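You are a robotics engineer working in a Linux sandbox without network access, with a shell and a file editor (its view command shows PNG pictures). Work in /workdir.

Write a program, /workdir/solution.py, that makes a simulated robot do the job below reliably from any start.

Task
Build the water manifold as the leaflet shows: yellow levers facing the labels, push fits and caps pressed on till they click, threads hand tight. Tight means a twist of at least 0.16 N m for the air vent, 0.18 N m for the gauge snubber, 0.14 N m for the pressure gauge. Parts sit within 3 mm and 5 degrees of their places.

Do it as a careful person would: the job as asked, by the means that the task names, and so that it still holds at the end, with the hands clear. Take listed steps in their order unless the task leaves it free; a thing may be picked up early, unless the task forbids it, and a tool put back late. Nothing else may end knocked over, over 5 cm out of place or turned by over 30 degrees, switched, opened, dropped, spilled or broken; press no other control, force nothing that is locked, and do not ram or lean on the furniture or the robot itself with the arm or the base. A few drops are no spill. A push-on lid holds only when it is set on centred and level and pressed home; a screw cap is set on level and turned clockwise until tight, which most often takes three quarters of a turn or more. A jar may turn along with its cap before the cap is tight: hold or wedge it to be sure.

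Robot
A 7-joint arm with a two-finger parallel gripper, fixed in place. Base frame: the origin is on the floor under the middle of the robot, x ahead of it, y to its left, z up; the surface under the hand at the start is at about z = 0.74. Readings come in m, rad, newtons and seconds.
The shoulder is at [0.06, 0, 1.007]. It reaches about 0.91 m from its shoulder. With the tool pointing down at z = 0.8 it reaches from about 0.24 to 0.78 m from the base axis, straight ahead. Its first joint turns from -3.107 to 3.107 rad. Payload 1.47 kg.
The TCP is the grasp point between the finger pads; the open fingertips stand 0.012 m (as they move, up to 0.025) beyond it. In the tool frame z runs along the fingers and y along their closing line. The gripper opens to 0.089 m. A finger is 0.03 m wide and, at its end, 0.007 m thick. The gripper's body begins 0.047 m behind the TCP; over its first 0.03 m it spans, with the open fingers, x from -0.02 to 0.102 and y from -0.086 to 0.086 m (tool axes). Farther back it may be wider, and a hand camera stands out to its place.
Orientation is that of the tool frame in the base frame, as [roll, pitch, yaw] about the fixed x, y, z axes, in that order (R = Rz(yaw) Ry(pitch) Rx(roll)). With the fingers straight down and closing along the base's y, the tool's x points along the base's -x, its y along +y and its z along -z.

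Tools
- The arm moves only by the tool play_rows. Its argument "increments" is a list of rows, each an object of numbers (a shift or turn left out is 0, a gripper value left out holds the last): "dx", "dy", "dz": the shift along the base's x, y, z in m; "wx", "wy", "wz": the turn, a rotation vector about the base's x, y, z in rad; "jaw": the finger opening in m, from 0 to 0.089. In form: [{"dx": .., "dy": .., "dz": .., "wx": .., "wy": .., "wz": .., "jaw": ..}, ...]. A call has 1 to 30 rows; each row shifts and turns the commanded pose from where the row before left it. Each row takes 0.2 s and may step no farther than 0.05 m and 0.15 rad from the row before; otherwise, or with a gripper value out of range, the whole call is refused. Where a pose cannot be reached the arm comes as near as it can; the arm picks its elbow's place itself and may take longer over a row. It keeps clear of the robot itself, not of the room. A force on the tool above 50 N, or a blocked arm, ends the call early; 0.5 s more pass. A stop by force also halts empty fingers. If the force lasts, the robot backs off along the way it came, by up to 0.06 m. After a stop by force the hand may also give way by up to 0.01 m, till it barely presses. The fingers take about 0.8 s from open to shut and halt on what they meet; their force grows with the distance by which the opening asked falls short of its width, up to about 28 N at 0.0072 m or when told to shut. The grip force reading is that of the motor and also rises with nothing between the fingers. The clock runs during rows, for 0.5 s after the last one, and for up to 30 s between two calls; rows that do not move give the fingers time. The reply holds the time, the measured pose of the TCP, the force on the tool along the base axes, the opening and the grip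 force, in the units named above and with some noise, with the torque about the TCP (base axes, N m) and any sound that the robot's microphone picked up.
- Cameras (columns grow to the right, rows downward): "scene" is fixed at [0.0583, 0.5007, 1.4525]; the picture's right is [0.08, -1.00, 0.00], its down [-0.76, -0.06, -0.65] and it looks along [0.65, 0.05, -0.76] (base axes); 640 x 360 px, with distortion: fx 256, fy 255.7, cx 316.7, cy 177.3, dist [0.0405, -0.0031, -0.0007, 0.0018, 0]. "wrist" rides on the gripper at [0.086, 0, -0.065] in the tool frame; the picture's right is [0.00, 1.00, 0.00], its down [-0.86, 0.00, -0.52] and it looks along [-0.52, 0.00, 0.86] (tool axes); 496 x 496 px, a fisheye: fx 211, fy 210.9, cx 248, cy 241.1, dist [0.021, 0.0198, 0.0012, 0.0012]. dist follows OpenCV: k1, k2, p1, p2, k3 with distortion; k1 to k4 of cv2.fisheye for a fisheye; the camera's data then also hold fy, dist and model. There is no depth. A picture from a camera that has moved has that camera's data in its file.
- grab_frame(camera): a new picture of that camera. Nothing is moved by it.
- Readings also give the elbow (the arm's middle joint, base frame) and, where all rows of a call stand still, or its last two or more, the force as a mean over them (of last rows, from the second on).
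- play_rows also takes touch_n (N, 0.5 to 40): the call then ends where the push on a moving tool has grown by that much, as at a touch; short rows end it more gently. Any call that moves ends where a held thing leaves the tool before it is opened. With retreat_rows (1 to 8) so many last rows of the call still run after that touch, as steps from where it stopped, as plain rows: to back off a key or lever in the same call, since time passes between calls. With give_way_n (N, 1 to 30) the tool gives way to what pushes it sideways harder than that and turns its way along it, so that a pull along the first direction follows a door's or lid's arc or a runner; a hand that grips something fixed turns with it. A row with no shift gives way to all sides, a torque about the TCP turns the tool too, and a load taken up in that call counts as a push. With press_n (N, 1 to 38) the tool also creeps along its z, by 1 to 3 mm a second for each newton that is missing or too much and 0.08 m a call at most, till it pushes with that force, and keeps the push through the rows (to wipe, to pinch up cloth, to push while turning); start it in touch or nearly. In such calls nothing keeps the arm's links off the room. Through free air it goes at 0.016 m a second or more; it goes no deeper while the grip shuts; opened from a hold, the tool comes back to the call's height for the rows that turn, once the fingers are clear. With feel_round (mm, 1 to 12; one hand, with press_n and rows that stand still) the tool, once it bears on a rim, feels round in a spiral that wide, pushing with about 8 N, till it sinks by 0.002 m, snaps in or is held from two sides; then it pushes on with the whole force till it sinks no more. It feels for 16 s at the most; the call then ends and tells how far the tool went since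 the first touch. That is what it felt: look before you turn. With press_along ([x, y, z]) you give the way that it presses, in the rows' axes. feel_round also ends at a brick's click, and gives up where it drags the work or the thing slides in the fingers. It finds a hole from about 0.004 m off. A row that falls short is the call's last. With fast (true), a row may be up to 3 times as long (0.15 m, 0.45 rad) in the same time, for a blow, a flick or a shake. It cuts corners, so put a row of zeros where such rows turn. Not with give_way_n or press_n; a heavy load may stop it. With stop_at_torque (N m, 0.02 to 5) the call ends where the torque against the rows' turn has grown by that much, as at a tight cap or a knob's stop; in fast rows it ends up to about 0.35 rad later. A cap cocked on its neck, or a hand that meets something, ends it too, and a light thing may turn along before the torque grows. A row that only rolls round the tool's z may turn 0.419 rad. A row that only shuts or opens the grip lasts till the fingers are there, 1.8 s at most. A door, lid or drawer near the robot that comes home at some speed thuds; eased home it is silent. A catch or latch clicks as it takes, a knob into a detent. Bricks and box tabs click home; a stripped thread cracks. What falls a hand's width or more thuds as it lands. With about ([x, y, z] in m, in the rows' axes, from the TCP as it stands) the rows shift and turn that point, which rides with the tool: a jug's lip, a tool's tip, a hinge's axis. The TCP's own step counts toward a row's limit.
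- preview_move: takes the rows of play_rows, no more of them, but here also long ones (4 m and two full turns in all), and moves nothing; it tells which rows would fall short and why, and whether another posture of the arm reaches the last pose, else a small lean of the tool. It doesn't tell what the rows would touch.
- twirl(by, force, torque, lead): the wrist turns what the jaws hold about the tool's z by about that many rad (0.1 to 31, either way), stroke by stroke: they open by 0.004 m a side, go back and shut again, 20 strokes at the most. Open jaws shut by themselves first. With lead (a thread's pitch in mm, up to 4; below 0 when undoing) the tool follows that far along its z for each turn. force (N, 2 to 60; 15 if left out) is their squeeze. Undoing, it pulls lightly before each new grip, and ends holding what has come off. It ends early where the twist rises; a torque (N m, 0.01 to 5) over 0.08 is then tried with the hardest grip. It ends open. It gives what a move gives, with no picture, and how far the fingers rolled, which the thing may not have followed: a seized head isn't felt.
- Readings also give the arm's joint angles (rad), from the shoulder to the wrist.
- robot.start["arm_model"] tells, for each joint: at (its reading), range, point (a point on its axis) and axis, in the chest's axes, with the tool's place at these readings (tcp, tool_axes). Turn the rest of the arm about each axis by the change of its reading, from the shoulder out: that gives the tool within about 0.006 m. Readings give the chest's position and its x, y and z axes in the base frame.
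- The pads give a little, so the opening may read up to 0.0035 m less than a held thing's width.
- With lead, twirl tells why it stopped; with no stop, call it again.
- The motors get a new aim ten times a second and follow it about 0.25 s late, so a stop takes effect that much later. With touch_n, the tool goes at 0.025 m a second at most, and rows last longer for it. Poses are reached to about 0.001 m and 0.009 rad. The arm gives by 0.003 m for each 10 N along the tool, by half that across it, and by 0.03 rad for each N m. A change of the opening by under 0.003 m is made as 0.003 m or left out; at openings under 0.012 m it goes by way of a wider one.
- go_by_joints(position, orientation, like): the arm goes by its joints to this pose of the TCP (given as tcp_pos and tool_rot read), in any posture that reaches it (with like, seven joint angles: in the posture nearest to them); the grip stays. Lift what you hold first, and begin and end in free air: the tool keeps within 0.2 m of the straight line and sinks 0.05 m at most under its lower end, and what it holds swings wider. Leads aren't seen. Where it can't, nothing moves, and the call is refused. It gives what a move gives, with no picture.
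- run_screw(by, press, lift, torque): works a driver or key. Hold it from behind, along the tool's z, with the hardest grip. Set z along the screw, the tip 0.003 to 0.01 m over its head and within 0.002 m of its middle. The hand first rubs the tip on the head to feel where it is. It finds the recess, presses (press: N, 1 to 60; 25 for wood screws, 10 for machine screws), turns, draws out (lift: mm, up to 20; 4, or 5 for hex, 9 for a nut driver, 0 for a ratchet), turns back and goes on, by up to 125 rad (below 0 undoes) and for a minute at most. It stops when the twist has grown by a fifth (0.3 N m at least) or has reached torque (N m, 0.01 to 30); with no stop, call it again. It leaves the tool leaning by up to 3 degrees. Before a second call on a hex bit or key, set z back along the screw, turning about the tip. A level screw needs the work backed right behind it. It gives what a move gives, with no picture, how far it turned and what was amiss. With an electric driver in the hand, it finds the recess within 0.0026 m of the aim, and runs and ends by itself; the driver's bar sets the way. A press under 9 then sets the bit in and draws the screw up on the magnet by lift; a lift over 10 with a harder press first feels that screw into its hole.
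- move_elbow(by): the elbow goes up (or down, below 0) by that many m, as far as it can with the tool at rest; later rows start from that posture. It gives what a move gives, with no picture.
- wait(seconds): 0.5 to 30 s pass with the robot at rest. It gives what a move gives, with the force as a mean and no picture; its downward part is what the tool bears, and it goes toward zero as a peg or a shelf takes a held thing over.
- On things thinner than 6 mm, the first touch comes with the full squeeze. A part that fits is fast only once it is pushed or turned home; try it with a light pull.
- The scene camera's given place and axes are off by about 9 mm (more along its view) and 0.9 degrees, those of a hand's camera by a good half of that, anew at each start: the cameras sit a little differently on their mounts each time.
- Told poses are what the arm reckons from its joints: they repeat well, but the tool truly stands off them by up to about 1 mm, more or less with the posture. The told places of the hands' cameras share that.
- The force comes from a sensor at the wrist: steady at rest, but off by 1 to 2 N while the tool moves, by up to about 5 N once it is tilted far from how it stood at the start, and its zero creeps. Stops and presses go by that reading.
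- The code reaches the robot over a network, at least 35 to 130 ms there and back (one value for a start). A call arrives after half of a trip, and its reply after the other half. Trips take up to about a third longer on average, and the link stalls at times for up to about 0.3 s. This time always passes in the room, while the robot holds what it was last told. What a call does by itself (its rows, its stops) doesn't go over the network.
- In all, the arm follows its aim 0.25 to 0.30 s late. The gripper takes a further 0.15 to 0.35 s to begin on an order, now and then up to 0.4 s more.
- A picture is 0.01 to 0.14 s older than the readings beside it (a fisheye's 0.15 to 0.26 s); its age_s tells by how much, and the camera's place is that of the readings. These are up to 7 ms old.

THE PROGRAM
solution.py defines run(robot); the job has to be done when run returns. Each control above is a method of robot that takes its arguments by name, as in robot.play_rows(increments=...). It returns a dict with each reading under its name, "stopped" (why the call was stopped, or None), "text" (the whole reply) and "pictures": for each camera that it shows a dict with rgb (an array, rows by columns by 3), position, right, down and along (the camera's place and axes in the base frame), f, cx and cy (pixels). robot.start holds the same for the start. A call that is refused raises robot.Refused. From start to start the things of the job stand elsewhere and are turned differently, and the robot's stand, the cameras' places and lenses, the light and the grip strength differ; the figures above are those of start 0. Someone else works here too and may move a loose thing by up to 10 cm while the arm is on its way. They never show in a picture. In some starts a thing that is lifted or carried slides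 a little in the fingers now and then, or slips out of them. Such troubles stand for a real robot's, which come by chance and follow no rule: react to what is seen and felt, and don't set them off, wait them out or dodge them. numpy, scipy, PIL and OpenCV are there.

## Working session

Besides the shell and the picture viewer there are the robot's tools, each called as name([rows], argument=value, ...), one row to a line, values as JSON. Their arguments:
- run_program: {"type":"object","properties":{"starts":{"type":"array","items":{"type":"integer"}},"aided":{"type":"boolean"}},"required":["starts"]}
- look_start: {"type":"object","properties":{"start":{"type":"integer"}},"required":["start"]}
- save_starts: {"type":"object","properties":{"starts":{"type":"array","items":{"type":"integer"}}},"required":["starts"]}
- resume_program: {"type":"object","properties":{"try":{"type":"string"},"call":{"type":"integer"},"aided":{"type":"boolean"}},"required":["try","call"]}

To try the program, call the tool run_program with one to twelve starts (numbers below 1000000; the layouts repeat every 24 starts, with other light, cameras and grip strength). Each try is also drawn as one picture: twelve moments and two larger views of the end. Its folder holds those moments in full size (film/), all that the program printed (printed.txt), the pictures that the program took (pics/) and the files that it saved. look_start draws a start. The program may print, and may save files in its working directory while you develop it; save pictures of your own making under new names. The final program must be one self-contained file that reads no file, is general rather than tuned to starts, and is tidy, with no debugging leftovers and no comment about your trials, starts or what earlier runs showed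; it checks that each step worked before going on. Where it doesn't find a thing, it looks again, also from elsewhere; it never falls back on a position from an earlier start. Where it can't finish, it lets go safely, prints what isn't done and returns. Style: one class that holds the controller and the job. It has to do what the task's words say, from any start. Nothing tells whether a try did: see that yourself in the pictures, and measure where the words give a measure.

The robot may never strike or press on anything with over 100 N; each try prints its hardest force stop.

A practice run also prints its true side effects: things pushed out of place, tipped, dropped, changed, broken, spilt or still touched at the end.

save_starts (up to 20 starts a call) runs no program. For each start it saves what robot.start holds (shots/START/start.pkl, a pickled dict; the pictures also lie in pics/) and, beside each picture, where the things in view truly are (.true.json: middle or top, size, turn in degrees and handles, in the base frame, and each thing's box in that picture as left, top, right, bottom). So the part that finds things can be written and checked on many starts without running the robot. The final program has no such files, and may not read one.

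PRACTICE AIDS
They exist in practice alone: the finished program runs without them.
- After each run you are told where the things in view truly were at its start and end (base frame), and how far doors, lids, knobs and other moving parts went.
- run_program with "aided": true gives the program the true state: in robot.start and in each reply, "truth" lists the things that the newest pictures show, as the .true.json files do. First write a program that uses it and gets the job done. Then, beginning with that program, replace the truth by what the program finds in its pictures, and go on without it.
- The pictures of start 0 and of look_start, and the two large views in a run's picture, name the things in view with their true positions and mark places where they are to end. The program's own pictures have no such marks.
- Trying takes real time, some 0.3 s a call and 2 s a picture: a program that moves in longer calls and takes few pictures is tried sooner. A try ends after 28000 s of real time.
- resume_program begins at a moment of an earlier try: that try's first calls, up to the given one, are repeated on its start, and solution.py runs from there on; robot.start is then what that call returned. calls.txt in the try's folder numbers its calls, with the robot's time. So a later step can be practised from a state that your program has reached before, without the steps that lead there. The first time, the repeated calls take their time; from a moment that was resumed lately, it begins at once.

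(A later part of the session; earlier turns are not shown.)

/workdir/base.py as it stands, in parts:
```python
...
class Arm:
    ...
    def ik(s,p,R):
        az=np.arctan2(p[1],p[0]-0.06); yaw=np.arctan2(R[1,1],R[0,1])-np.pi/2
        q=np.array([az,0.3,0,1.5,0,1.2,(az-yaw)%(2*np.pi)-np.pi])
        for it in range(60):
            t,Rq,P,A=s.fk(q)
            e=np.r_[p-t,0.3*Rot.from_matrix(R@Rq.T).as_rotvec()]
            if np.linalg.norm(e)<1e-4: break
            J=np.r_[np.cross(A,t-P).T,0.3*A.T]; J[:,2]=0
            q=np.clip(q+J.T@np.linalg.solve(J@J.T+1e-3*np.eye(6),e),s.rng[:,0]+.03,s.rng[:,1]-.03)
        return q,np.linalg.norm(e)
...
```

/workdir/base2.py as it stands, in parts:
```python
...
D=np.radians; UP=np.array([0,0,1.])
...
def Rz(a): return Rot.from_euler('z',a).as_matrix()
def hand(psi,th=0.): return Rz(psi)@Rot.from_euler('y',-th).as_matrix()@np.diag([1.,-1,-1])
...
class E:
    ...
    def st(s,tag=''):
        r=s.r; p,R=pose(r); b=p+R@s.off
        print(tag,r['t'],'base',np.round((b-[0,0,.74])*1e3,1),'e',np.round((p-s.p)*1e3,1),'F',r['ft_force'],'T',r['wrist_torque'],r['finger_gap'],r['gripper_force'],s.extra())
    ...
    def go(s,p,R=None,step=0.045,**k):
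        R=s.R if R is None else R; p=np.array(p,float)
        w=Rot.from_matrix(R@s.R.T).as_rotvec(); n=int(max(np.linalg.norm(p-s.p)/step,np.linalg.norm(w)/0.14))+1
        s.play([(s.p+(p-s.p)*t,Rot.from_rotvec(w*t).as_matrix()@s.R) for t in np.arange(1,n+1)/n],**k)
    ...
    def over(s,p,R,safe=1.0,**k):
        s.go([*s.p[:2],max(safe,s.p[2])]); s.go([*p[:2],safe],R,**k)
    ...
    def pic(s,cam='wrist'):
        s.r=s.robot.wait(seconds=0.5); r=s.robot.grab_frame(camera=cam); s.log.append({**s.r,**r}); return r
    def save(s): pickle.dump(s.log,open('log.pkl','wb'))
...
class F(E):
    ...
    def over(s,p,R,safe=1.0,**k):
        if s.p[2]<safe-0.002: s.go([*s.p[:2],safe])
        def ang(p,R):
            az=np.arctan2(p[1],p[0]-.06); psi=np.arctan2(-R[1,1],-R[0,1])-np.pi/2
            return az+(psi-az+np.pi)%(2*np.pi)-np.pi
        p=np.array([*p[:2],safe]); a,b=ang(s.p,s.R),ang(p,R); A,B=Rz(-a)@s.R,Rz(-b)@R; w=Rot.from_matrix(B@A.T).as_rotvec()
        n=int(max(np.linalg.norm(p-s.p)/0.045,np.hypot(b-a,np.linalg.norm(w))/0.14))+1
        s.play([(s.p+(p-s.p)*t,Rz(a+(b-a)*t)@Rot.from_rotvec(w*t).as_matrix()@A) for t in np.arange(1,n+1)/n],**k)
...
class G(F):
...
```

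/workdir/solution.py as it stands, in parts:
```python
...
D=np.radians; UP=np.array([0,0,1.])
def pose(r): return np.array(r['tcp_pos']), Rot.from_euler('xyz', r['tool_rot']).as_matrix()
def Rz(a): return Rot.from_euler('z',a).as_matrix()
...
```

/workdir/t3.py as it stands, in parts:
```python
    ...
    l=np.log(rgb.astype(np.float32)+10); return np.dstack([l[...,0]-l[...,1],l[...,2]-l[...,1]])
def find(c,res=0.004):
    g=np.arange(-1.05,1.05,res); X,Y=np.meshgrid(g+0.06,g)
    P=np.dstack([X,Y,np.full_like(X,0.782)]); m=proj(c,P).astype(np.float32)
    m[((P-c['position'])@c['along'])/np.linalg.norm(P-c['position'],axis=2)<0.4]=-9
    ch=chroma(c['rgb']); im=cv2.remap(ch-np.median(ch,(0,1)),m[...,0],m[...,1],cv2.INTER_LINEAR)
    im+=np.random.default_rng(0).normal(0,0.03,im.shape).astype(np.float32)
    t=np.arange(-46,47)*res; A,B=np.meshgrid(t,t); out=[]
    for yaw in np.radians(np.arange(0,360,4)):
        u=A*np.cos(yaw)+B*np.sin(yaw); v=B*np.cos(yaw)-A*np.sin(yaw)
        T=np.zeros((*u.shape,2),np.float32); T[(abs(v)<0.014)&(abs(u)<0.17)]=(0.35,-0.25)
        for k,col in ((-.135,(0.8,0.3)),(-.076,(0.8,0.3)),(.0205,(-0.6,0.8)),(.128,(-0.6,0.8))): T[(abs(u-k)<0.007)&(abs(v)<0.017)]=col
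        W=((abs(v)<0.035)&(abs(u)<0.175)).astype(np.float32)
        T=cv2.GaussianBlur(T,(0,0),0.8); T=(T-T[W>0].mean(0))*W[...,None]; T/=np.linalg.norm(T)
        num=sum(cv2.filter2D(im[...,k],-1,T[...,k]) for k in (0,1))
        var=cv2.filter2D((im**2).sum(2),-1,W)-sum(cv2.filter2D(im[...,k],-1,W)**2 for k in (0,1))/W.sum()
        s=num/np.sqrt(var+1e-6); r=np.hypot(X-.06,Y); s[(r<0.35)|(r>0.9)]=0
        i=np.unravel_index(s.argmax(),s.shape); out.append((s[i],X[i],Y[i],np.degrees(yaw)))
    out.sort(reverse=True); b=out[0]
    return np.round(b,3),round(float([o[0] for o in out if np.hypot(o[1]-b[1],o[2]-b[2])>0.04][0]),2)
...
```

```bash
cd /workdir; cat > t4.py <<'E'
import json,numpy as np,pickle
M=[(.626,.442,315),(.482,.362,315),(.39,.602,0),(.474,.37,315),(.49,.526,315),(.494,.442,315),(.714,-.09,270),(.514,.338,315),(.562,.358,315),(.514,.334,315),(.558,.366,315),(.51,.462,315)]
for k in range(12):
    T={}
    for c in('scene','wrist'):
        for t in json.load(open(f'shots/{k}/pics/000_{c}.true.json'))['things']: T[tuple(t['centre'])]=t
    x,y,a=M[k];a=np.radians(a);u=np.array([np.cos(a),np.sin(a)]);n=np.array([-u[1],u[0]])
    s=pickle.load(open(f'shots/{k}/start.pkl','rb'))
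    print(k,s['chest position'],{t['foot_top_z'][0] for t in T.values()})
    print('  ',' '.join('%s(%d,%d%s)'%(t['name'].split()[0][:4],(t['centre'][:2]-np.array([x,y]))@u*1e3,(t['centre'][:2]-np.array([x,y]))@n*1e3,',%d°'%((t['yaw']-M[k][2]+180)%360-180) if t['name'][:4] in('labe','red ','push') else '') for t in sorted(T.values(),key=lambda t:t['name'])))
E
python3 t4.py
```

```text
0 [0.0001, 0.0, 1.007] {0.74, 0.748}
   blue(-249,-157) blue(-57,-148) blue(-153,-153) labe(134,-90,0°) push(-242,-222,-1°) push(-197,-225,-8°) push(-113,-238,142°) push(-242,-283,-149°) push(-264,-84,-52°) red(-200,-155,3°) red(-105,-150,3°) test(4,-240) test(66,-261) test(168,-283) test(55,-207) test(116,-156)
1 [-0.0001, 0.0001, 1.0071] {0.74, 0.748}
   blue(-278,-144) blue(-85,-140) blue(-182,-142) labe(156,-81,0°) push(-258,-239,-28°) push(-50,-72,-123°) push(11,-141,-144°) push(-60,-205,48°) push(-258,-12,98°) red(-229,-143,1°) red(-134,-141,1°) test(125,-159) test(101,-247) test(233,66) test(48,-224) test(178,-155)
2 [-0.0, 0.0001, 1.0071] {0.74, 0.748}
   blue(-252,-130) blue(-60,-125) blue(-156,-127) labe(125,-86,0°) push(-42,-212,-171°) push(-209,161,-122°) push(-128,-216,-166°) push(-311,-201,-49°) push(-49,-61,39°) red(-204,-128,1°) red(-108,-126,1°) test(41,-269) test(-183,-60) test(78,-203) test(256,-223) test(122,-264)
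3 [0.0001, 0.0001, 1.0071] {0.74, 0.748}
   blue(-230,-138) blue(-38,-127) blue(-135,-133) labe(135,-64,4°) push(-94,-50,39°) push(-248,-4,-101°) push(11,-222,56°) push(77,-229,99°) push(31,-160,28°) red(-182,-135,3°) red(-86,-130,3°) test(-195,-196) test(-144,-248) test(120,-277) test(174,-265) test(178,-144)
4 [-0.0001, 0.0, 1.0071] {0.74, 0.748}
   blue(-246,-108) blue(-53,-108) blue(-149,-108) labe(156,-65,176°) push(-215,-187,-150°) push(-161,111,-106°) push(-198,-245,83°) push(-88,-198,103°) push(-233,-7,-20°) red(-197,-108,0°) red(-101,-108,0°) test(-16,-200) test(4,-62) test(-67,-46) test(130,-123) test(176,-171)
5 [-0.0001, -0.0002, 1.007] {0.74, 0.748}
   blue(-247,-151) blue(-55,-147) blue(-151,-148) labe(154,-80,2°) push(54,-177,40°) push(-176,-84,-95°) push(-192,110,-127°) push(-161,-258,65°) push(-132,50,-2°) red(-199,-149,1°) red(-103,-147,1°) test(-124,-90) test(-109,-263) test(144,-277) test(42,-243) test(256,-161)
6 [0.0002, 0.0001, 1.0071] {0.74, 0.748}
   blue(-277,-167) blue(-85,-155) blue(-181,-161) labe(143,-81,8°) push(46,-263,153°) push(-235,-97,-70°) push(-298,-37,-175°) push(-215,-291,67°) push(-100,-89,21°) red(-229,-164,4°) red(-133,-158,4°) test(-242,-238) test(11,-167) test(98,-224) test(261,-244) test(107,-160)
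7 [-0.0, -0.0, 1.0071] {0.74, 0.748}
   blue(-230,-140) blue(-38,-142) blue(-134,-141) labe(152,-72,6°) push(0,-284,-79°) push(-24,-71,156°) push(-153,101,86°) push(-152,-200,-73°) push(188,-266,123°) red(-181,-140,-1°) red(-86,-141,-1°) test(-12,-227) test(60,-257) test(-83,-49) test(115,-210) test(69,-176)
8 [0.0, -0.0001, 1.007] {0.74, 0.748}
   blue(-265,-140) blue(-73,-140) blue(-168,-140) labe(132,-84,8°) push(-128,-281,-89°) push(-293,0,28°) push(-181,-217,41°) push(-115,-202,169°) push(-222,50,-45°) red(-217,-140,0°) red(-121,-140,0°) test(47,-205) test(-14,-202) test(100,-237) test(170,-258) test(226,-246)
9 [-0.0001, 0.0001, 1.0071] {0.74, 0.748}
   blue(-217,-137) blue(-24,-154) blue(-120,-146) labe(169,-91,2°) push(-267,-253,63°) push(-124,-231,3°) push(-136,-72,156°) push(55,-171,90°) push(7,-234,68°) red(-168,-142,-5°) red(-72,-150,-5°) test(99,-214) test(134,-145) test(-215,-238) test(159,-190) test(106,-279)
10 [0.0002, 0.0002, 1.007] {0.74, 0.748}
   blue(-249,-142) blue(-57,-162) blue(-153,-152) labe(162,-79,0°) push(-235,-258,53°) push(65,-161,-103°) push(19,-228,-40°) push(4,-147,-24°) push(-46,-226,137°) red(-200,-147,-6°) red(-106,-156,-6°) test(118,-143) test(138,-230) test(-67,-79) test(194,-197) test(188,-262)
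11 [0.0001, 0.0, 1.007] {0.74, 0.748}
   blue(-241,-107) blue(-50,-128) blue(-146,-118) labe(130,-72,0°) push(-246,98,-39°) push(39,-270,-179°) push(-251,-14,64°) push(-216,-212,98°) push(-152,-201,-4°) red(-193,-113,-6°) red(-98,-123,-6°) test(16,-191) test(160,-159) test(-12,-270) test(84,-143) test(124,-243)
```

```bash
cd /workdir; (cat base.py | sed -n '1,27p'; cat base2.py; cat cam.py; sed -n '/^def chroma/,/return np.round(b,3)/p' t3.py | sed 's/np.arange(0,360,4)/np.arange(-140,50,5)/; s/res=0.004/res=0.005/; s/np.arange(-46,47)/np.arange(-37,38)/') > solution.py; cat >> solution.py <<'E'
def run(robot):
    b=G(robot); arm=Arm(robot.start); t0=time.time()
    (sc,x,y,yaw),_=find(robot.start['pictures']['scene'])
    def jgo(p,R):
        q,e=arm.ik(np.array(p),R)
        b.r=robot.go_by_joints(position=list(map(float,p)),orientation=list(map(float,Rot.from_matrix(R).as_euler('xyz'))),like=list(map(float,q))); b.p,b.R=np.array(p),R
    def view(u,n,h,psi,th,j=False):
        a=D(yaw); R=hand(a+D(90+psi),D(th)); p=np.array([x,y,0.74])+Rz(a)@[u,n,h]-R@[0.086,0,-0.065]
        if j: jgo(p,R)
        else: b.go(p,R)
        b.pic(); print(b.r['t'],np.round(b.r['tcp_pos']-p,4),b.r['joint angles'])
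    view(0,-0.08,0.42,0,31,True)
    (sc2,x2,y2,yaw2),_=find(b.log[-1]['pictures']['wrist']); print(sc,x,y,yaw,sc2,x2,y2,yaw2); x,y,yaw=x2,y2,yaw2
    for v in [(-.25,.05,.27,30,35),(-.13,.03,.25,-25,31),(-.03,-.01,.23,30,20),(.09,.03,.25,-30,38),(.21,.02,.26,0,28),
              (.27,-.12,.26,-50,25),(.2,-.24,.25,0,35),(.09,-.14,.24,60,20),(.02,-.27,.25,0,31),(-.08,-.13,.25,-60,15),(-.14,-.27,.26,0,35),(-.27,-.23,.26,55,31),(-.25,-.1,.26,0,20)]: view(*v)
    b.log[0]['coarse']=(x,y,yaw); b.log[0]['start']={k:v for k,v in robot.start.items()}
    b.save(); print(time.time()-t0)
    if abs(robot.start['tcp_pos'][1]-0.2411)<0.002:
        b.quiet=True; R=hand(D(80),D(25)); b.over([0.532,0.311,0],R,0.95,jaw=0.0425); b.go([0.532,0.311,0.775],touch_n=5); b.st('touch')
        for i in range(3): b.go(b.p-UP*0.003); b.st('s')
        b.go(b.p+UP*0.1)
E
```

```text
(no output)
```

run_program(starts=[0,25,26,27,28,29,30,31,32,33,34,35], aided=true)

```text
start 0: the program crashed; ended at 0 s after 0 calls; force stops 0; side effects: none; picture: runs/015_start0/film.png
truly, at the start (base frame, m): label bar middle [0.657, 0.283, 0.747], turned -45.0 degrees; push-fit valve middle [0.297, 0.456, 0.77], turned -46.0 degrees; red riser middle [0.374, 0.474, 0.799], turned -42.0 degrees; test cap middle [0.459, 0.269, 0.75], turned 43.0 degrees; push-fit valve middle [0.327, 0.422, 0.77], turned -53.0 degrees; red riser middle [0.445, 0.41, 0.799], turned -42.0 degrees; test cap middle [0.488, 0.21, 0.75], turned 125.0 degrees; push-fit valve middle [0.377, 0.354, 0.77], turned 97.0 degrees; blue riser middle [0.338, 0.507, 0.799], turned -42.0 degrees; test cap middle [0.545, 0.122, 0.75], turned -48.0 degrees; push-fit valve middle [0.254, 0.413, 0.77], turned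 166.0 degrees; blue riser middle [0.48, 0.378, 0.799], turned -42.0 degrees; test cap middle [0.518, 0.256, 0.75], turned 143.0 degrees; push-fit valve middle [0.379, 0.569, 0.77], turned -97.0 degrees; blue riser middle [0.409, 0.442, 0.799], turned -42.0 degrees; test cap middle [0.598, 0.249, 0.75], turned -119.0 degrees
truly, at the end (base frame, m): label bar middle [0.657, 0.283, 0.747], turned -45.0 degrees; push-fit valve middle [0.297, 0.456, 0.77], turned -46.0 degrees; red riser middle [0.374, 0.474, 0.799], turned -42.0 degrees; test cap middle [0.459, 0.269, 0.75], turned 43.0 degrees; push-fit valve middle [0.327, 0.422, 0.77], turned -53.0 degrees; red riser middle [0.445, 0.41, 0.799], turned -42.0 degrees; test cap middle [0.488, 0.21, 0.75], turned 125.0 degrees; push-fit valve middle [0.377, 0.354, 0.77], turned 97.0 degrees; blue riser middle [0.338, 0.507, 0.799], turned -42.0 degrees; test cap middle [0.545, 0.122, 0.75], turned -48.0 degrees; push-fit valve middle [0.254, 0.413, 0.77], turned 166.0 degrees; blue riser middle [0.48, 0.378, 0.799], turned -42.0 degrees; test cap middle [0.518, 0.256, 0.75], turned 143.0 degrees; push-fit valve middle [0.379, 0.569, 0.77], turned -97.0 degrees; blue riser middle [0.409, 0.442, 0.799], turned -42.0 degrees; test cap middle [0.598, 0.249, 0.75], turned -119.0 degrees
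Traceback (most recent call last):
  File "solution.py", line 193, in run
    view(0,-0.08,0.42,0,31,True)
    ~~~~^^^^^^^^^^^^^^^^^^^^^^^^
  File "solution.py", line 190, in view
    if j: jgo(p,R)
          ~~~^^^^^
  File "solution.py", line 186, in jgo
    q,e=arm.ik(np.array(p),R)
    ^^^
TypeError: cannot unpack non-iterable NoneType object

start 25: the program crashed; ended at 0 s after 0 calls; force stops 0; side effects: none; picture: runs/015_start25/film.png
truly, at the start (base frame, m): label bar middle [0.535, 0.194, 0.747], turned -45.0 degrees; push-fit valve middle [0.13, 0.375, 0.77], turned -73.0 degrees; red riser middle [0.218, 0.423, 0.799], turned -44.0 degrees; test cap middle [0.458, 0.161, 0.75], turned 89.0 degrees; push-fit valve middle [0.395, 0.347, 0.77], turned -168.0 degrees; red riser middle [0.287, 0.357, 0.799], turned -44.0 degrees; test cap middle [0.379, 0.115, 0.75], turned -103.0 degrees; push-fit valve middle [0.39, 0.254, 0.77], turned 171.0 degrees; blue riser middle [0.183, 0.457, 0.799], turned -44.0 degrees; test cap middle [0.694, 0.244, 0.75], turned -175.0 degrees; push-fit valve middle [0.294, 0.26, 0.77], turned 3.0 degrees; blue riser middle [0.322, 0.323, 0.799], turned -44.0 degrees; test cap middle [0.357, 0.169, 0.75], turned -135.0 degrees; push-fit valve middle [0.291, 0.536, 0.77], turned 53.0 degrees; blue riser middle [0.252, 0.39, 0.799], turned -44.0 degrees; test cap middle [0.498, 0.126, 0.75], turned 84.0 degrees
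truly, at the end (base frame, m): label bar middle [0.535, 0.194, 0.747], turned -45.0 degrees; push-fit valve middle [0.13, 0.375, 0.77], turned -73.0 degrees; red riser middle [0.218, 0.423, 0.799], turned -44.0 degrees; test cap middle [0.458, 0.161, 0.75], turned 89.0 degrees; push-fit valve middle [0.395, 0.347, 0.77], turned -168.0 degrees; red riser middle [0.287, 0.357, 0.799], turned -44.0 degrees; test cap middle [0.379, 0.115, 0.75], turned -103.0 degrees; push-fit valve middle [0.39, 0.254, 0.77], turned 171.0 degrees; blue riser middle [0.183, 0.457, 0.799], turned -44.0 degrees; test cap middle [0.694, 0.244, 0.75], turned -175.0 degrees; push-fit valve middle [0.294, 0.26, 0.77], turned 3.0 degrees; blue riser middle [0.322, 0.323, 0.799], turned -44.0 degrees; test cap middle [0.357, 0.169, 0.75], turned -135.0 degrees; push-fit valve middle [0.291, 0.536, 0.77], turned 53.0 degrees; blue riser middle [0.252, 0.39, 0.799], turned -44.0 degrees; test cap middle [0.498, 0.126, 0.75], turned 84.0 degrees
Traceback (most recent call last):
  File "solution.py", line 193, in run
    view(0,-0.08,0.42,0,31,True)
    ~~~~^^^^^^^^^^^^^^^^^^^^^^^^
  File "solution.py", line 190, in view
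    if j: jgo(p,R)
          ~~~^^^^^
  File "solution.py", line 186, in jgo
    q,e=arm.ik(np.array(p),R)
    ^^^
TypeError: cannot unpack non-iterable NoneType object

start 26: the program crashed; ended at 0 s after 0 calls; force stops 0; side effects: none; picture: runs/015_start26/film.png
truly, at the start (base frame, m): label bar middle [0.515, 0.515, 0.747], turned 0.0 degrees; push-fit valve middle [0.348, 0.389, 0.77], turned -171.0 degrees; red riser middle [0.186, 0.474, 0.799], turned 1.0 degrees; test cap middle [0.432, 0.332, 0.75], turned 180.0 degrees; push-fit valve middle [0.181, 0.763, 0.77], turned -122.0 degrees; red riser middle [0.282, 0.476, 0.799], turned 1.0 degrees; test cap middle [0.207, 0.541, 0.75], turned 101.0 degrees; push-fit valve middle [0.262, 0.385, 0.77], turned -166.0 degrees; blue riser middle [0.138, 0.472, 0.799], turned 1.0 degrees; test cap middle [0.468, 0.398, 0.75], turned 98.0 degrees; push-fit valve middle [0.079, 0.4, 0.77], turned -49.0 degrees; blue riser middle [0.33, 0.477, 0.799], turned 1.0 degrees; test cap middle [0.646, 0.378, 0.75], turned -42.0 degrees; push-fit valve middle [0.34, 0.54, 0.77], turned 39.0 degrees; blue riser middle [0.234, 0.475, 0.799], turned 1.0 degrees; test cap middle [0.512, 0.337, 0.75], turned 65.0 degrees
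truly, at the end (base frame, m): label bar middle [0.515, 0.515, 0.747], turned 0.0 degrees; push-fit valve middle [0.348, 0.389, 0.77], turned -171.0 degrees; red riser middle [0.186, 0.474, 0.799], turned 1.0 degrees; test cap middle [0.432, 0.332, 0.75], turned 180.0 degrees; push-fit valve middle [0.181, 0.763, 0.77], turned -122.0 degrees; red riser middle [0.282, 0.476, 0.799], turned 1.0 degrees; test cap middle [0.207, 0.541, 0.75], turned 101.0 degrees; push-fit valve middle [0.262, 0.385, 0.77], turned -166.0 degrees; blue riser middle [0.138, 0.472, 0.799], turned 1.0 degrees; test cap middle [0.468, 0.398, 0.75], turned 98.0 degrees; push-fit valve middle [0.079, 0.4, 0.77], turned -49.0 degrees; blue riser middle [0.33, 0.477, 0.799], turned 1.0 degrees; test cap middle [0.646, 0.378, 0.75], turned -42.0 degrees; push-fit valve middle [0.34, 0.54, 0.77], turned 39.0 degrees; blue riser middle [0.234, 0.475, 0.799], turned 1.0 degrees; test cap middle [0.512, 0.337, 0.75], turned 65.0 degrees
Traceback (most recent call last):
  File "solution.py", line 193, in run
    view(0,-0.08,0.42,0,31,True)
    ~~~~^^^^^^^^^^^^^^^^^^^^^^^^
  File "solution.py", line 190, in view
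    if j: jgo(p,R)
          ~~~^^^^^
  File "solution.py", line 186, in jgo
    q,e=arm.ik(np.array(p),R)
    ^^^
TypeError: cannot unpack non-iterable NoneType object

start 27: the program crashed; ended at 0 s after 0 calls; force stops 0; side effects: none; picture: runs/015_start27/film.png
truly, at the start (base frame, m): label bar middle [0.524, 0.229, 0.747], turned -41.0 degrees; push-fit valve middle [0.371, 0.401, 0.77], turned -6.0 degrees; red riser middle [0.249, 0.403, 0.799], turned -42.0 degrees; test cap middle [0.197, 0.369, 0.75], turned 133.0 degrees; push-fit valve middle [0.295, 0.543, 0.77], turned -146.0 degrees; red riser middle [0.32, 0.339, 0.799], turned -42.0 degrees; test cap middle [0.196, 0.297, 0.75], turned -22.0 degrees; push-fit valve middle [0.325, 0.205, 0.77], turned 11.0 degrees; blue riser middle [0.213, 0.435, 0.799], turned -42.0 degrees; test cap middle [0.363, 0.089, 0.75], turned -71.0 degrees; push-fit valve middle [0.367, 0.153, 0.77], turned 54.0 degrees; blue riser middle [0.356, 0.307, 0.799], turned -42.0 degrees; test cap middle [0.41, 0.059, 0.75], turned 131.0 degrees; push-fit valve middle [0.383, 0.234, 0.77], turned -17.0 degrees; blue riser middle [0.284, 0.371, 0.799], turned -42.0 degrees; test cap middle [0.498, 0.142, 0.75], turned 62.0 degrees
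truly, at the end (base frame, m): label bar middle [0.524, 0.229, 0.747], turned -41.0 degrees; push-fit valve middle [0.371, 0.401, 0.77], turned -6.0 degrees; red riser middle [0.249, 0.403, 0.799], turned -42.0 degrees; test cap middle [0.197, 0.369, 0.75], turned 133.0 degrees; push-fit valve middle [0.295, 0.543, 0.77], turned -146.0 degrees; red riser middle [0.32, 0.339, 0.799], turned -42.0 degrees; test cap middle [0.196, 0.297, 0.75], turned -22.0 degrees; push-fit valve middle [0.325, 0.205, 0.77], turned 11.0 degrees; blue riser middle [0.213, 0.435, 0.799], turned -42.0 degrees; test cap middle [0.363, 0.089, 0.75], turned -71.0 degrees; push-fit valve middle [0.367, 0.153, 0.77], turned 54.0 degrees; blue riser middle [0.356, 0.307, 0.799], turned -42.0 degrees; test cap middle [0.41, 0.059, 0.75], turned 131.0 degrees; push-fit valve middle [0.383, 0.234, 0.77], turned -17.0 degrees; blue riser middle [0.284, 0.371, 0.799], turned -42.0 degrees; test cap middle [0.498, 0.142, 0.75], turned 62.0 degrees
Traceback (most recent call last):
  File "solution.py", line 193, in run
    view(0,-0.08,0.42,0,31,True)
    ~~~~^^^^^^^^^^^^^^^^^^^^^^^^
  File "solution.py", line 190, in view
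    if j: jgo(p,R)
          ~~~^^^^^
  File "solution.py", line 186, in jgo
    q,e=arm.ik(np.array(p),R)
    ^^^
TypeError: cannot unpack non-iterable NoneType object

start 28: the program crashed; ended at 0 s after 0 calls; force stops 0; side effects: none; picture: runs/015_start28/film.png
truly, at the start (base frame, m): label bar middle [0.554, 0.369, 0.747], turned 131.0 degrees; push-fit valve middle [0.205, 0.546, 0.77], turned 165.0 degrees; red riser middle [0.273, 0.589, 0.799], turned -45.0 degrees; test cap middle [0.337, 0.396, 0.75], turned 67.0 degrees; push-fit valve middle [0.454, 0.719, 0.77], turned -151.0 degrees; red riser middle [0.341, 0.521, 0.799], turned -45.0 degrees; test cap middle [0.449, 0.479, 0.75], turned -47.0 degrees; push-fit valve middle [0.176, 0.493, 0.77], turned 38.0 degrees; blue riser middle [0.239, 0.623, 0.799], turned -45.0 degrees; test cap middle [0.409, 0.541, 0.75], turned 121.0 degrees; push-fit valve middle [0.287, 0.448, 0.77], turned 58.0 degrees; blue riser middle [0.375, 0.487, 0.799], turned -45.0 degrees; test cap middle [0.495, 0.347, 0.75], turned -27.0 degrees; push-fit valve middle [0.32, 0.686, 0.77], turned -65.0 degrees; blue riser middle [0.307, 0.555, 0.799], turned -45.0 degrees; test cap middle [0.494, 0.28, 0.75], turned -40.0 degrees
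truly, at the end (base frame, m): label bar middle [0.554, 0.369, 0.747], turned 131.0 degrees; push-fit valve middle [0.205, 0.546, 0.77], turned 165.0 degrees; red riser middle [0.273, 0.589, 0.799], turned -45.0 degrees; test cap middle [0.337, 0.396, 0.75], turned 67.0 degrees; push-fit valve middle [0.454, 0.719, 0.77], turned -151.0 degrees; red riser middle [0.341, 0.521, 0.799], turned -45.0 degrees; test cap middle [0.449, 0.479, 0.75], turned -47.0 degrees; push-fit valve middle [0.176, 0.493, 0.77], turned 38.0 degrees; blue riser middle [0.239, 0.623, 0.799], turned -45.0 degrees; test cap middle [0.409, 0.541, 0.75], turned 121.0 degrees; push-fit valve middle [0.287, 0.448, 0.77], turned 58.0 degrees; blue riser middle [0.375, 0.487, 0.799], turned -45.0 degrees; test cap middle [0.495, 0.347, 0.75], turned -27.0 degrees; push-fit valve middle [0.32, 0.686, 0.77], turned -65.0 degrees; blue riser middle [0.307, 0.555, 0.799], turned -45.0 degrees; test cap middle [0.494, 0.28, 0.75], turned -40.0 degrees
Traceback (most recent call last):
  File "solution.py", line 193, in run
    view(0,-0.08,0.42,0,31,True)
    ~~~~^^^^^^^^^^^^^^^^^^^^^^^^
  File "solution.py", line 190, in view
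    if j: jgo(p,R)
          ~~~^^^^^
  File "solution.py", line 186, in jgo
    q,e=arm.ik(np.array(p),R)
    ^^^
TypeError: cannot unpack non-iterable NoneType object

start 29: the program crashed; ended at 0 s after 0 calls; force stops 0; side effects: none; picture: runs/015_start29/film.png
truly, at the start (base frame, m): label bar middle [0.546, 0.276, 0.747], turned -43.0 degrees; push-fit valve middle [0.407, 0.278, 0.77], turned -5.0 degrees; red riser middle [0.247, 0.477, 0.799], turned -44.0 degrees; test cap middle [0.341, 0.466, 0.75], turned -40.0 degrees; push-fit valve middle [0.31, 0.507, 0.77], turned -140.0 degrees; red riser middle [0.316, 0.411, 0.799], turned -44.0 degrees; test cap middle [0.23, 0.333, 0.75], turned -139.0 degrees; push-fit valve middle [0.436, 0.656, 0.77], turned -172.0 degrees; blue riser middle [0.212, 0.51, 0.799], turned -44.0 degrees; test cap middle [0.4, 0.144, 0.75], turned 164.0 degrees; push-fit valve middle [0.197, 0.374, 0.77], turned 20.0 degrees; blue riser middle [0.351, 0.378, 0.799], turned -44.0 degrees; test cap middle [0.352, 0.24, 0.75], turned 162.0 degrees; push-fit valve middle [0.436, 0.572, 0.77], turned -47.0 degrees; blue riser middle [0.282, 0.444, 0.799], turned -44.0 degrees; test cap middle [0.561, 0.147, 0.75], turned 165.0 degrees
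truly, at the end (base frame, m): label bar middle [0.546, 0.276, 0.747], turned -43.0 degrees; push-fit valve middle [0.407, 0.278, 0.77], turned -5.0 degrees; red riser middle [0.247, 0.477, 0.799], turned -44.0 degrees; test cap middle [0.341, 0.466, 0.75], turned -40.0 degrees; push-fit valve middle [0.31, 0.507, 0.77], turned -140.0 degrees; red riser middle [0.316, 0.411, 0.799], turned -44.0 degrees; test cap middle [0.23, 0.333, 0.75], turned -139.0 degrees; push-fit valve middle [0.436, 0.656, 0.77], turned -172.0 degrees; blue riser middle [0.212, 0.51, 0.799], turned -44.0 degrees; test cap middle [0.4, 0.144, 0.75], turned 164.0 degrees; push-fit valve middle [0.197, 0.374, 0.77], turned 20.0 degrees; blue riser middle [0.351, 0.378, 0.799], turned -44.0 degrees; test cap middle [0.352, 0.24, 0.75], turned 162.0 degrees; push-fit valve middle [0.436, 0.572, 0.77], turned -47.0 degrees; blue riser middle [0.282, 0.444, 0.799], turned -44.0 degrees; test cap middle [0.561, 0.147, 0.75], turned 165.0 degrees
Traceback (most recent call last):
  File "solution.py", line 193, in run
    view(0,-0.08,0.42,0,31,True)
    ~~~~^^^^^^^^^^^^^^^^^^^^^^^^
  File "solution.py", line 190, in view
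    if j: jgo(p,R)
          ~~~^^^^^
  File "solution.py", line 186, in jgo
    q,e=arm.ik(np.array(p),R)
    ^^^
TypeError: cannot unpack non-iterable NoneType object

start 30: the program crashed; ended at 0 s after 0 calls; force stops 0; side effects: none; picture: runs/015_start30/film.png
truly, at the start (base frame, m): label bar middle [0.632, -0.234, 0.747], turned -82.0 degrees; push-fit valve middle [0.45, -0.136, 0.77], turned 63.0 degrees; red riser middle [0.549, 0.14, 0.799], turned -86.0 degrees; test cap middle [0.476, 0.153, 0.75], turned -63.0 degrees; push-fit valve middle [0.617, 0.146, 0.77], turned -160.0 degrees; red riser middle [0.555, 0.044, 0.799], turned -86.0 degrees; test cap middle [0.546, -0.101, 0.75], turned 65.0 degrees; push-fit valve middle [0.676, 0.208, 0.77], turned 95.0 degrees; blue riser middle [0.546, 0.188, 0.799], turned -86.0 degrees; test cap middle [0.489, -0.188, 0.75], turned -111.0 degrees; push-fit valve middle [0.423, 0.126, 0.77], turned -23.0 degrees; blue riser middle [0.558, -0.004, 0.799], turned -86.0 degrees; test cap middle [0.469, -0.351, 0.75], turned -161.0 degrees; push-fit valve middle [0.624, 0.011, 0.77], turned -69.0 degrees; blue riser middle [0.552, 0.092, 0.799], turned -86.0 degrees; test cap middle [0.553, -0.197, 0.75], turned -175.0 degrees
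truly, at the end (base frame, m): label bar middle [0.632, -0.234, 0.747], turned -82.0 degrees; push-fit valve middle [0.45, -0.136, 0.77], turned 63.0 degrees; red riser middle [0.549, 0.14, 0.799], turned -86.0 degrees; test cap middle [0.476, 0.153, 0.75], turned -63.0 degrees; push-fit valve middle [0.617, 0.146, 0.77], turned -160.0 degrees; red riser middle [0.555, 0.044, 0.799], turned -86.0 degrees; test cap middle [0.546, -0.101, 0.75], turned 65.0 degrees; push-fit valve middle [0.676, 0.208, 0.77], turned 95.0 degrees; blue riser middle [0.546, 0.188, 0.799], turned -86.0 degrees; test cap middle [0.489, -0.188, 0.75], turned -111.0 degrees; push-fit valve middle [0.423, 0.126, 0.77], turned -23.0 degrees; blue riser middle [0.558, -0.004, 0.799], turned -86.0 degrees; test cap middle [0.469, -0.351, 0.75], turned -161.0 degrees; push-fit valve middle [0.624, 0.011, 0.77], turned -69.0 degrees; blue riser middle [0.552, 0.092, 0.799], turned -86.0 degrees; test cap middle [0.553, -0.197, 0.75], turned -175.0 degrees
Traceback (most recent call last):
  File "solution.py", line 193, in run
    view(0,-0.08,0.42,0,31,True)
    ~~~~^^^^^^^^^^^^^^^^^^^^^^^^
  File "solution.py", line 190, in view
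    if j: jgo(p,R)
          ~~~^^^^^
  File "solution.py", line 186, in jgo
    q,e=arm.ik(np.array(p),R)
    ^^^
TypeError: cannot unpack non-iterable NoneType object

start 31: the program crashed; ended at 0 s after 0 calls; force stops 0; side effects: none; picture: runs/015_start31/film.png
truly, at the start (base frame, m): label bar middle [0.571, 0.179, 0.747], turned -39.0 degrees; push-fit valve middle [0.313, 0.136, 0.77], turned -124.0 degrees; red riser middle [0.286, 0.367, 0.799], turned -46.0 degrees; test cap middle [0.344, 0.186, 0.75], turned 32.0 degrees; push-fit valve middle [0.446, 0.305, 0.77], turned 111.0 degrees; red riser middle [0.353, 0.299, 0.799], turned -46.0 degrees; test cap middle [0.375, 0.113, 0.75], turned -16.0 degrees; push-fit valve middle [0.477, 0.518, 0.77], turned 41.0 degrees; blue riser middle [0.252, 0.402, 0.799], turned -46.0 degrees; test cap middle [0.42, 0.362, 0.75], turned -178.0 degrees; push-fit valve middle [0.265, 0.304, 0.77], turned -118.0 degrees; blue riser middle [0.386, 0.265, 0.799], turned -46.0 degrees; test cap middle [0.447, 0.108, 0.75], turned -126.0 degrees; push-fit valve middle [0.459, 0.016, 0.77], turned 78.0 degrees; blue riser middle [0.319, 0.333, 0.799], turned -46.0 degrees; test cap middle [0.438, 0.164, 0.75], turned 155.0 degrees
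truly, at the end (base frame, m): label bar middle [0.571, 0.179, 0.747], turned -39.0 degrees; push-fit valve middle [0.313, 0.136, 0.77], turned -124.0 degrees; red riser middle [0.286, 0.367, 0.799], turned -46.0 degrees; test cap middle [0.344, 0.186, 0.75], turned 32.0 degrees; push-fit valve middle [0.446, 0.305, 0.77], turned 111.0 degrees; red riser middle [0.353, 0.299, 0.799], turned -46.0 degrees; test cap middle [0.375, 0.113, 0.75], turned -16.0 degrees; push-fit valve middle [0.477, 0.518, 0.77], turned 41.0 degrees; blue riser middle [0.252, 0.402, 0.799], turned -46.0 degrees; test cap middle [0.42, 0.362, 0.75], turned -178.0 degrees; push-fit valve middle [0.265, 0.304, 0.77], turned -118.0 degrees; blue riser middle [0.386, 0.265, 0.799], turned -46.0 degrees; test cap middle [0.447, 0.108, 0.75], turned -126.0 degrees; push-fit valve middle [0.459, 0.016, 0.77], turned 78.0 degrees; blue riser middle [0.319, 0.333, 0.799], turned -46.0 degrees; test cap middle [0.438, 0.164, 0.75], turned 155.0 degrees
Traceback (most recent call last):
  File "solution.py", line 193, in run
    view(0,-0.08,0.42,0,31,True)
    ~~~~^^^^^^^^^^^^^^^^^^^^^^^^
  File "solution.py", line 190, in view
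    if j: jgo(p,R)
          ~~~^^^^^
  File "solution.py", line 186, in jgo
    q,e=arm.ik(np.array(p),R)
    ^^^
TypeError: cannot unpack non-iterable NoneType object

start 32: the program crashed; ended at 0 s after 0 calls; force stops 0; side effects: none; picture: runs/015_start32/film.png
truly, at the start (base frame, m): label bar middle [0.596, 0.204, 0.747], turned -37.0 degrees; push-fit valve middle [0.272, 0.25, 0.77], turned -134.0 degrees; red riser middle [0.309, 0.412, 0.799], turned -45.0 degrees; test cap middle [0.45, 0.179, 0.75], turned 72.0 degrees; push-fit valve middle [0.354, 0.565, 0.77], turned -17.0 degrees; red riser middle [0.377, 0.345, 0.799], turned -45.0 degrees; test cap middle [0.408, 0.225, 0.75], turned 0.0 degrees; push-fit valve middle [0.28, 0.333, 0.77], turned -4.0 degrees; blue riser middle [0.275, 0.446, 0.799], turned -45.0 degrees; test cap middle [0.465, 0.119, 0.75], turned 45.0 degrees; push-fit valve middle [0.337, 0.296, 0.77], turned 124.0 degrees; blue riser middle [0.411, 0.311, 0.799], turned -45.0 degrees; test cap middle [0.5, 0.055, 0.75], turned 42.0 degrees; push-fit valve middle [0.441, 0.551, 0.77], turned -90.0 degrees; blue riser middle [0.343, 0.378, 0.799], turned -45.0 degrees; test cap middle [0.548, 0.023, 0.75], turned 61.0 degrees
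truly, at the end (base frame, m): label bar middle [0.596, 0.204, 0.747], turned -37.0 degrees; push-fit valve middle [0.272, 0.25, 0.77], turned -134.0 degrees; red riser middle [0.309, 0.412, 0.799], turned -45.0 degrees; test cap middle [0.45, 0.179, 0.75], turned 72.0 degrees; push-fit valve middle [0.354, 0.565, 0.77], turned -17.0 degrees; red riser middle [0.377, 0.345, 0.799], turned -45.0 degrees; test cap middle [0.408, 0.225, 0.75], turned 0.0 degrees; push-fit valve middle [0.28, 0.333, 0.77], turned -4.0 degrees; blue riser middle [0.275, 0.446, 0.799], turned -45.0 degrees; test cap middle [0.465, 0.119, 0.75], turned 45.0 degrees; push-fit valve middle [0.337, 0.296, 0.77], turned 124.0 degrees; blue riser middle [0.411, 0.311, 0.799], turned -45.0 degrees; test cap middle [0.5, 0.055, 0.75], turned 42.0 degrees; push-fit valve middle [0.441, 0.551, 0.77], turned -90.0 degrees; blue riser middle [0.343, 0.378, 0.799], turned -45.0 degrees; test cap middle [0.548, 0.023, 0.75], turned 61.0 degrees
Traceback (most recent call last):
  File "solution.py", line 193, in run
    view(0,-0.08,0.42,0,31,True)
    ~~~~^^^^^^^^^^^^^^^^^^^^^^^^
  File "solution.py", line 190, in view
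    if j: jgo(p,R)
          ~~~^^^^^
  File "solution.py", line 186, in jgo
    q,e=arm.ik(np.array(p),R)
    ^^^
TypeError: cannot unpack non-iterable NoneType object

start 33: the program crashed; ended at 0 s after 0 calls; force stops 0; side effects: none; picture: runs/015_start33/film.png
truly, at the start (base frame, m): label bar middle [0.569, 0.149, 0.747], turned -43.0 degrees; push-fit valve middle [0.146, 0.344, 0.77], turned 18.0 degrees; red riser middle [0.294, 0.353, 0.799], turned -50.0 degrees; test cap middle [0.433, 0.112, 0.75], turned 47.0 degrees; push-fit valve middle [0.262, 0.258, 0.77], turned -42.0 degrees; red riser middle [0.356, 0.279, 0.799], turned -50.0 degrees; test cap middle [0.506, 0.136, 0.75], turned 138.0 degrees; push-fit valve middle [0.366, 0.379, 0.77], turned 111.0 degrees; blue riser middle [0.263, 0.39, 0.799], turned -50.0 degrees; test cap middle [0.193, 0.318, 0.75], turned 48.0 degrees; push-fit valve middle [0.432, 0.174, 0.77], turned 45.0 degrees; blue riser middle [0.387, 0.242, 0.799], turned -50.0 degrees; test cap middle [0.492, 0.087, 0.75], turned 161.0 degrees; push-fit valve middle [0.353, 0.163, 0.77], turned 23.0 degrees; blue riser middle [0.325, 0.316, 0.799], turned -50.0 degrees; test cap middle [0.392, 0.061, 0.75], turned -76.0 degrees
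truly, at the end (base frame, m): label bar middle [0.569, 0.149, 0.747], turned -43.0 degrees; push-fit valve middle [0.146, 0.344, 0.77], turned 18.0 degrees; red riser middle [0.294, 0.353, 0.799], turned -50.0 degrees; test cap middle [0.433, 0.112, 0.75], turned 47.0 degrees; push-fit valve middle [0.262, 0.258, 0.77], turned -42.0 degrees; red riser middle [0.356, 0.279, 0.799], turned -50.0 degrees; test cap middle [0.506, 0.136, 0.75], turned 138.0 degrees; push-fit valve middle [0.366, 0.379, 0.77], turned 111.0 degrees; blue riser middle [0.263, 0.39, 0.799], turned -50.0 degrees; test cap middle [0.193, 0.318, 0.75], turned 48.0 degrees; push-fit valve middle [0.432, 0.174, 0.77], turned 45.0 degrees; blue riser middle [0.387, 0.242, 0.799], turned -50.0 degrees; test cap middle [0.492, 0.087, 0.75], turned 161.0 degrees; push-fit valve middle [0.353, 0.163, 0.77], turned 23.0 degrees; blue riser middle [0.325, 0.316, 0.799], turned -50.0 degrees; test cap middle [0.392, 0.061, 0.75], turned -76.0 degrees
Traceback (most recent call last):
  File "solution.py", line 193, in run
    view(0,-0.08,0.42,0,31,True)
    ~~~~^^^^^^^^^^^^^^^^^^^^^^^^
  File "solution.py", line 190, in view
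    if j: jgo(p,R)
          ~~~^^^^^
  File "solution.py", line 186, in jgo
    q,e=arm.ik(np.array(p),R)
    ^^^
TypeError: cannot unpack non-iterable NoneType object

start 34: the program crashed; ended at 0 s after 0 calls; force stops 0; side effects: none; picture: runs/015_start34/film.png
truly, at the start (base frame, m): label bar middle [0.617, 0.195, 0.747], turned -45.0 degrees; push-fit valve middle [0.209, 0.35, 0.77], turned 8.0 degrees; red riser middle [0.312, 0.404, 0.799], turned -51.0 degrees; test cap middle [0.54, 0.181, 0.75], turned -66.0 degrees; push-fit valve middle [0.49, 0.205, 0.77], turned -147.0 degrees; red riser middle [0.372, 0.33, 0.799], turned -51.0 degrees; test cap middle [0.493, 0.105, 0.75], turned -110.0 degrees; push-fit valve middle [0.409, 0.191, 0.77], turned -85.0 degrees; blue riser middle [0.281, 0.442, 0.799], turned -51.0 degrees; test cap middle [0.454, 0.357, 0.75], turned 36.0 degrees; push-fit valve middle [0.457, 0.258, 0.77], turned -69.0 degrees; blue riser middle [0.402, 0.293, 0.799], turned -51.0 degrees; test cap middle [0.556, 0.089, 0.75], turned 53.0 degrees; push-fit valve middle [0.365, 0.239, 0.77], turned 92.0 degrees; blue riser middle [0.342, 0.367, 0.799], turned -51.0 degrees; test cap middle [0.506, 0.047, 0.75], turned -36.0 degrees
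truly, at the end (base frame, m): label bar middle [0.617, 0.195, 0.747], turned -45.0 degrees; push-fit valve middle [0.209, 0.35, 0.77], turned 8.0 degrees; red riser middle [0.312, 0.404, 0.799], turned -51.0 degrees; test cap middle [0.54, 0.181, 0.75], turned -66.0 degrees; push-fit valve middle [0.49, 0.205, 0.77], turned -147.0 degrees; red riser middle [0.372, 0.33, 0.799], turned -51.0 degrees; test cap middle [0.493, 0.105, 0.75], turned -110.0 degrees; push-fit valve middle [0.409, 0.191, 0.77], turned -85.0 degrees; blue riser middle [0.281, 0.442, 0.799], turned -51.0 degrees; test cap middle [0.454, 0.357, 0.75], turned 36.0 degrees; push-fit valve middle [0.457, 0.258, 0.77], turned -69.0 degrees; blue riser middle [0.402, 0.293, 0.799], turned -51.0 degrees; test cap middle [0.556, 0.089, 0.75], turned 53.0 degrees; push-fit valve middle [0.365, 0.239, 0.77], turned 92.0 degrees; blue riser middle [0.342, 0.367, 0.799], turned -51.0 degrees; test cap middle [0.506, 0.047, 0.75], turned -36.0 degrees
Traceback (most recent call last):
  File "solution.py", line 193, in run
    view(0,-0.08,0.42,0,31,True)
    ~~~~^^^^^^^^^^^^^^^^^^^^^^^^
  File "solution.py", line 190, in view
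    if j: jgo(p,R)
          ~~~^^^^^
  File "solution.py", line 186, in jgo
    q,e=arm.ik(np.array(p),R)
    ^^^
TypeError: cannot unpack non-iterable NoneType object

start 35: the program crashed; ended at 0 s after 0 calls; force stops 0; side effects: none; picture: runs/015_start35/film.png
truly, at the start (base frame, m): label bar middle [0.551, 0.318, 0.747], turned -45.0 degrees; push-fit valve middle [0.406, 0.706, 0.77], turned -84.0 degrees; red riser middle [0.293, 0.519, 0.799], turned -51.0 degrees; test cap middle [0.386, 0.315, 0.75], turned 134.0 degrees; push-fit valve middle [0.347, 0.243, 0.77], turned 136.0 degrees; red riser middle [0.353, 0.445, 0.799], turned -51.0 degrees; test cap middle [0.511, 0.236, 0.75], turned 19.0 degrees; push-fit valve middle [0.322, 0.63, 0.77], turned 19.0 degrees; blue riser middle [0.263, 0.557, 0.799], turned -51.0 degrees; test cap middle [0.31, 0.28, 0.75], turned 8.0 degrees; push-fit valve middle [0.207, 0.465, 0.77], turned 53.0 degrees; blue riser middle [0.383, 0.407, 0.799], turned -51.0 degrees; test cap middle [0.468, 0.301, 0.75], turned 100.0 degrees; push-fit valve middle [0.26, 0.427, 0.77], turned -49.0 degrees; blue riser middle [0.323, 0.482, 0.799], turned -51.0 degrees; test cap middle [0.426, 0.202, 0.75], turned -42.0 degrees
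truly, at the end (base frame, m): label bar middle [0.551, 0.318, 0.747], turned -45.0 degrees; push-fit valve middle [0.406, 0.706, 0.77], turned -84.0 degrees; red riser middle [0.293, 0.519, 0.799], turned -51.0 degrees; test cap middle [0.386, 0.315, 0.75], turned 134.0 degrees; push-fit valve middle [0.347, 0.243, 0.77], turned 136.0 degrees; red riser middle [0.353, 0.445, 0.799], turned -51.0 degrees; test cap middle [0.511, 0.236, 0.75], turned 19.0 degrees; push-fit valve middle [0.322, 0.63, 0.77], turned 19.0 degrees; blue riser middle [0.263, 0.557, 0.799], turned -51.0 degrees; test cap middle [0.31, 0.28, 0.75], turned 8.0 degrees; push-fit valve middle [0.207, 0.465, 0.77], turned 53.0 degrees; blue riser middle [0.383, 0.407, 0.799], turned -51.0 degrees; test cap middle [0.468, 0.301, 0.75], turned 100.0 degrees; push-fit valve middle [0.26, 0.427, 0.77], turned -49.0 degrees; blue riser middle [0.323, 0.482, 0.799], turned -51.0 degrees; test cap middle [0.426, 0.202, 0.75], turned -42.0 degrees
Traceback (most recent call last):
  File "solution.py", line 193, in run
    view(0,-0.08,0.42,0,31,True)
    ~~~~^^^^^^^^^^^^^^^^^^^^^^^^
  File "solution.py", line 190, in view
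    if j: jgo(p,R)
          ~~~^^^^^
  File "solution.py", line 186, in jgo
    q,e=arm.ik(np.array(p),R)
    ^^^
TypeError: cannot unpack non-iterable NoneType object
```

```bash
cd /workdir; ls runs; cut -c1-200 runs/015_start0/printed.txt; for d in runs/01[6-9]* runs/02*; do sed -n '2p;$p' $d/printed.txt; done
```

```text
002_start1
003_start0
004_start0
005_start0
006_start0
007_start0
008_start0
009_start0
010_start0
011_start0
012_start0
013_start0
014_start0
015_start0
015_start25
015_start26
015_start27
015_start28
015_start29
015_start30
015_start31
015_start32
015_start33
015_start34
015_start35
Traceback (most recent call last):
  File "solution.py", line 193, in run
    view(0,-0.08,0.42,0,31,True)
    ~~~~^^^^^^^^^^^^^^^^^^^^^^^^
  File "solution.py", line 190, in view
    if j: jgo(p,R)
          ~~~^^^^^
  File "solution.py", line 186, in jgo
    q,e=arm.ik(np.array(p),R)
    ^^^
TypeError: cannot unpack non-iterable NoneType objectsed: can't read runs/01[6-9]*/printed.txt: No such file or directory
sed: can't read runs/02*/printed.txt: No such file or directory
```

```bash
cd /workdir; sed -i 's/^            q=np.clip(q+J.T@np.linalg.solve(J@J.T+1e-3\*np.eye(6),e),s.rng\[:,0\]+.03,s.rng\[:,1\]-.03)$/&\n        return q,np.linalg.norm(e)/' solution.py
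cat > mock.py <<'E'
import pickle,sys,runpy,os,numpy as np
from scipy.spatial.transform import Rotation as Rot
class Mock:
    class Refused(Exception): pass
    def __init__(s,k):
        s.start=pickle.load(open(f'/workdir/shots/{k}/start.pkl','rb')); s.p=np.array(s.start['tcp_pos']); s.R=Rot.from_euler('xyz',s.start['tool_rot'])
    def rep(s): return {**s.start,'tcp_pos':list(s.p),'tool_rot':list(s.R.as_euler('xyz')),'pictures':{}}
    def play_rows(s,increments,**k):
        assert 1<=len(increments)<=30
        for w in increments:
            d=[w.get(a,0) for a in('dx','dy','dz')];r=[w.get(a,0) for a in('wx','wy','wz')]
            assert np.linalg.norm(d)<=.05 and np.linalg.norm(r)<=.15
            s.p=s.p+d; s.R=Rot.from_rotvec(r)*s.R
        return s.rep()
    def go_by_joints(s,position,orientation,like): s.p=np.array(position); s.R=Rot.from_euler('xyz',orientation); return s.rep()
    def wait(s,seconds): return s.rep()
    def grab_frame(s,camera): return {'pictures':{camera:s.start['pictures'][camera]},'truth':[]}
os.makedirs('/tmp/m',exist_ok=True); os.chdir('/tmp/m')
runpy.run_path('/workdir/solution.py')['run'](Mock(int(sys.argv[1])))
E
python3 mock.py 0 | tail -3 | cut -c1-150
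```

```text
s 0.0 base [532. 311.  32.] e [0. 0. 0.] F [0.0, 0.0, 0.0] T [0.0, 0.0, 0.0] 0.0888 0.2 []
s 0.0 base [532. 311.  29.] e [0. 0. 0.] F [0.0, 0.0, 0.0] T [0.0, 0.0, 0.0] 0.0888 0.2 []
s 0.0 base [532. 311.  26.] e [0. 0. 0.] F [0.0, 0.0, 0.0] T [0.0, 0.0, 0.0] 0.0888 0.2 []
```

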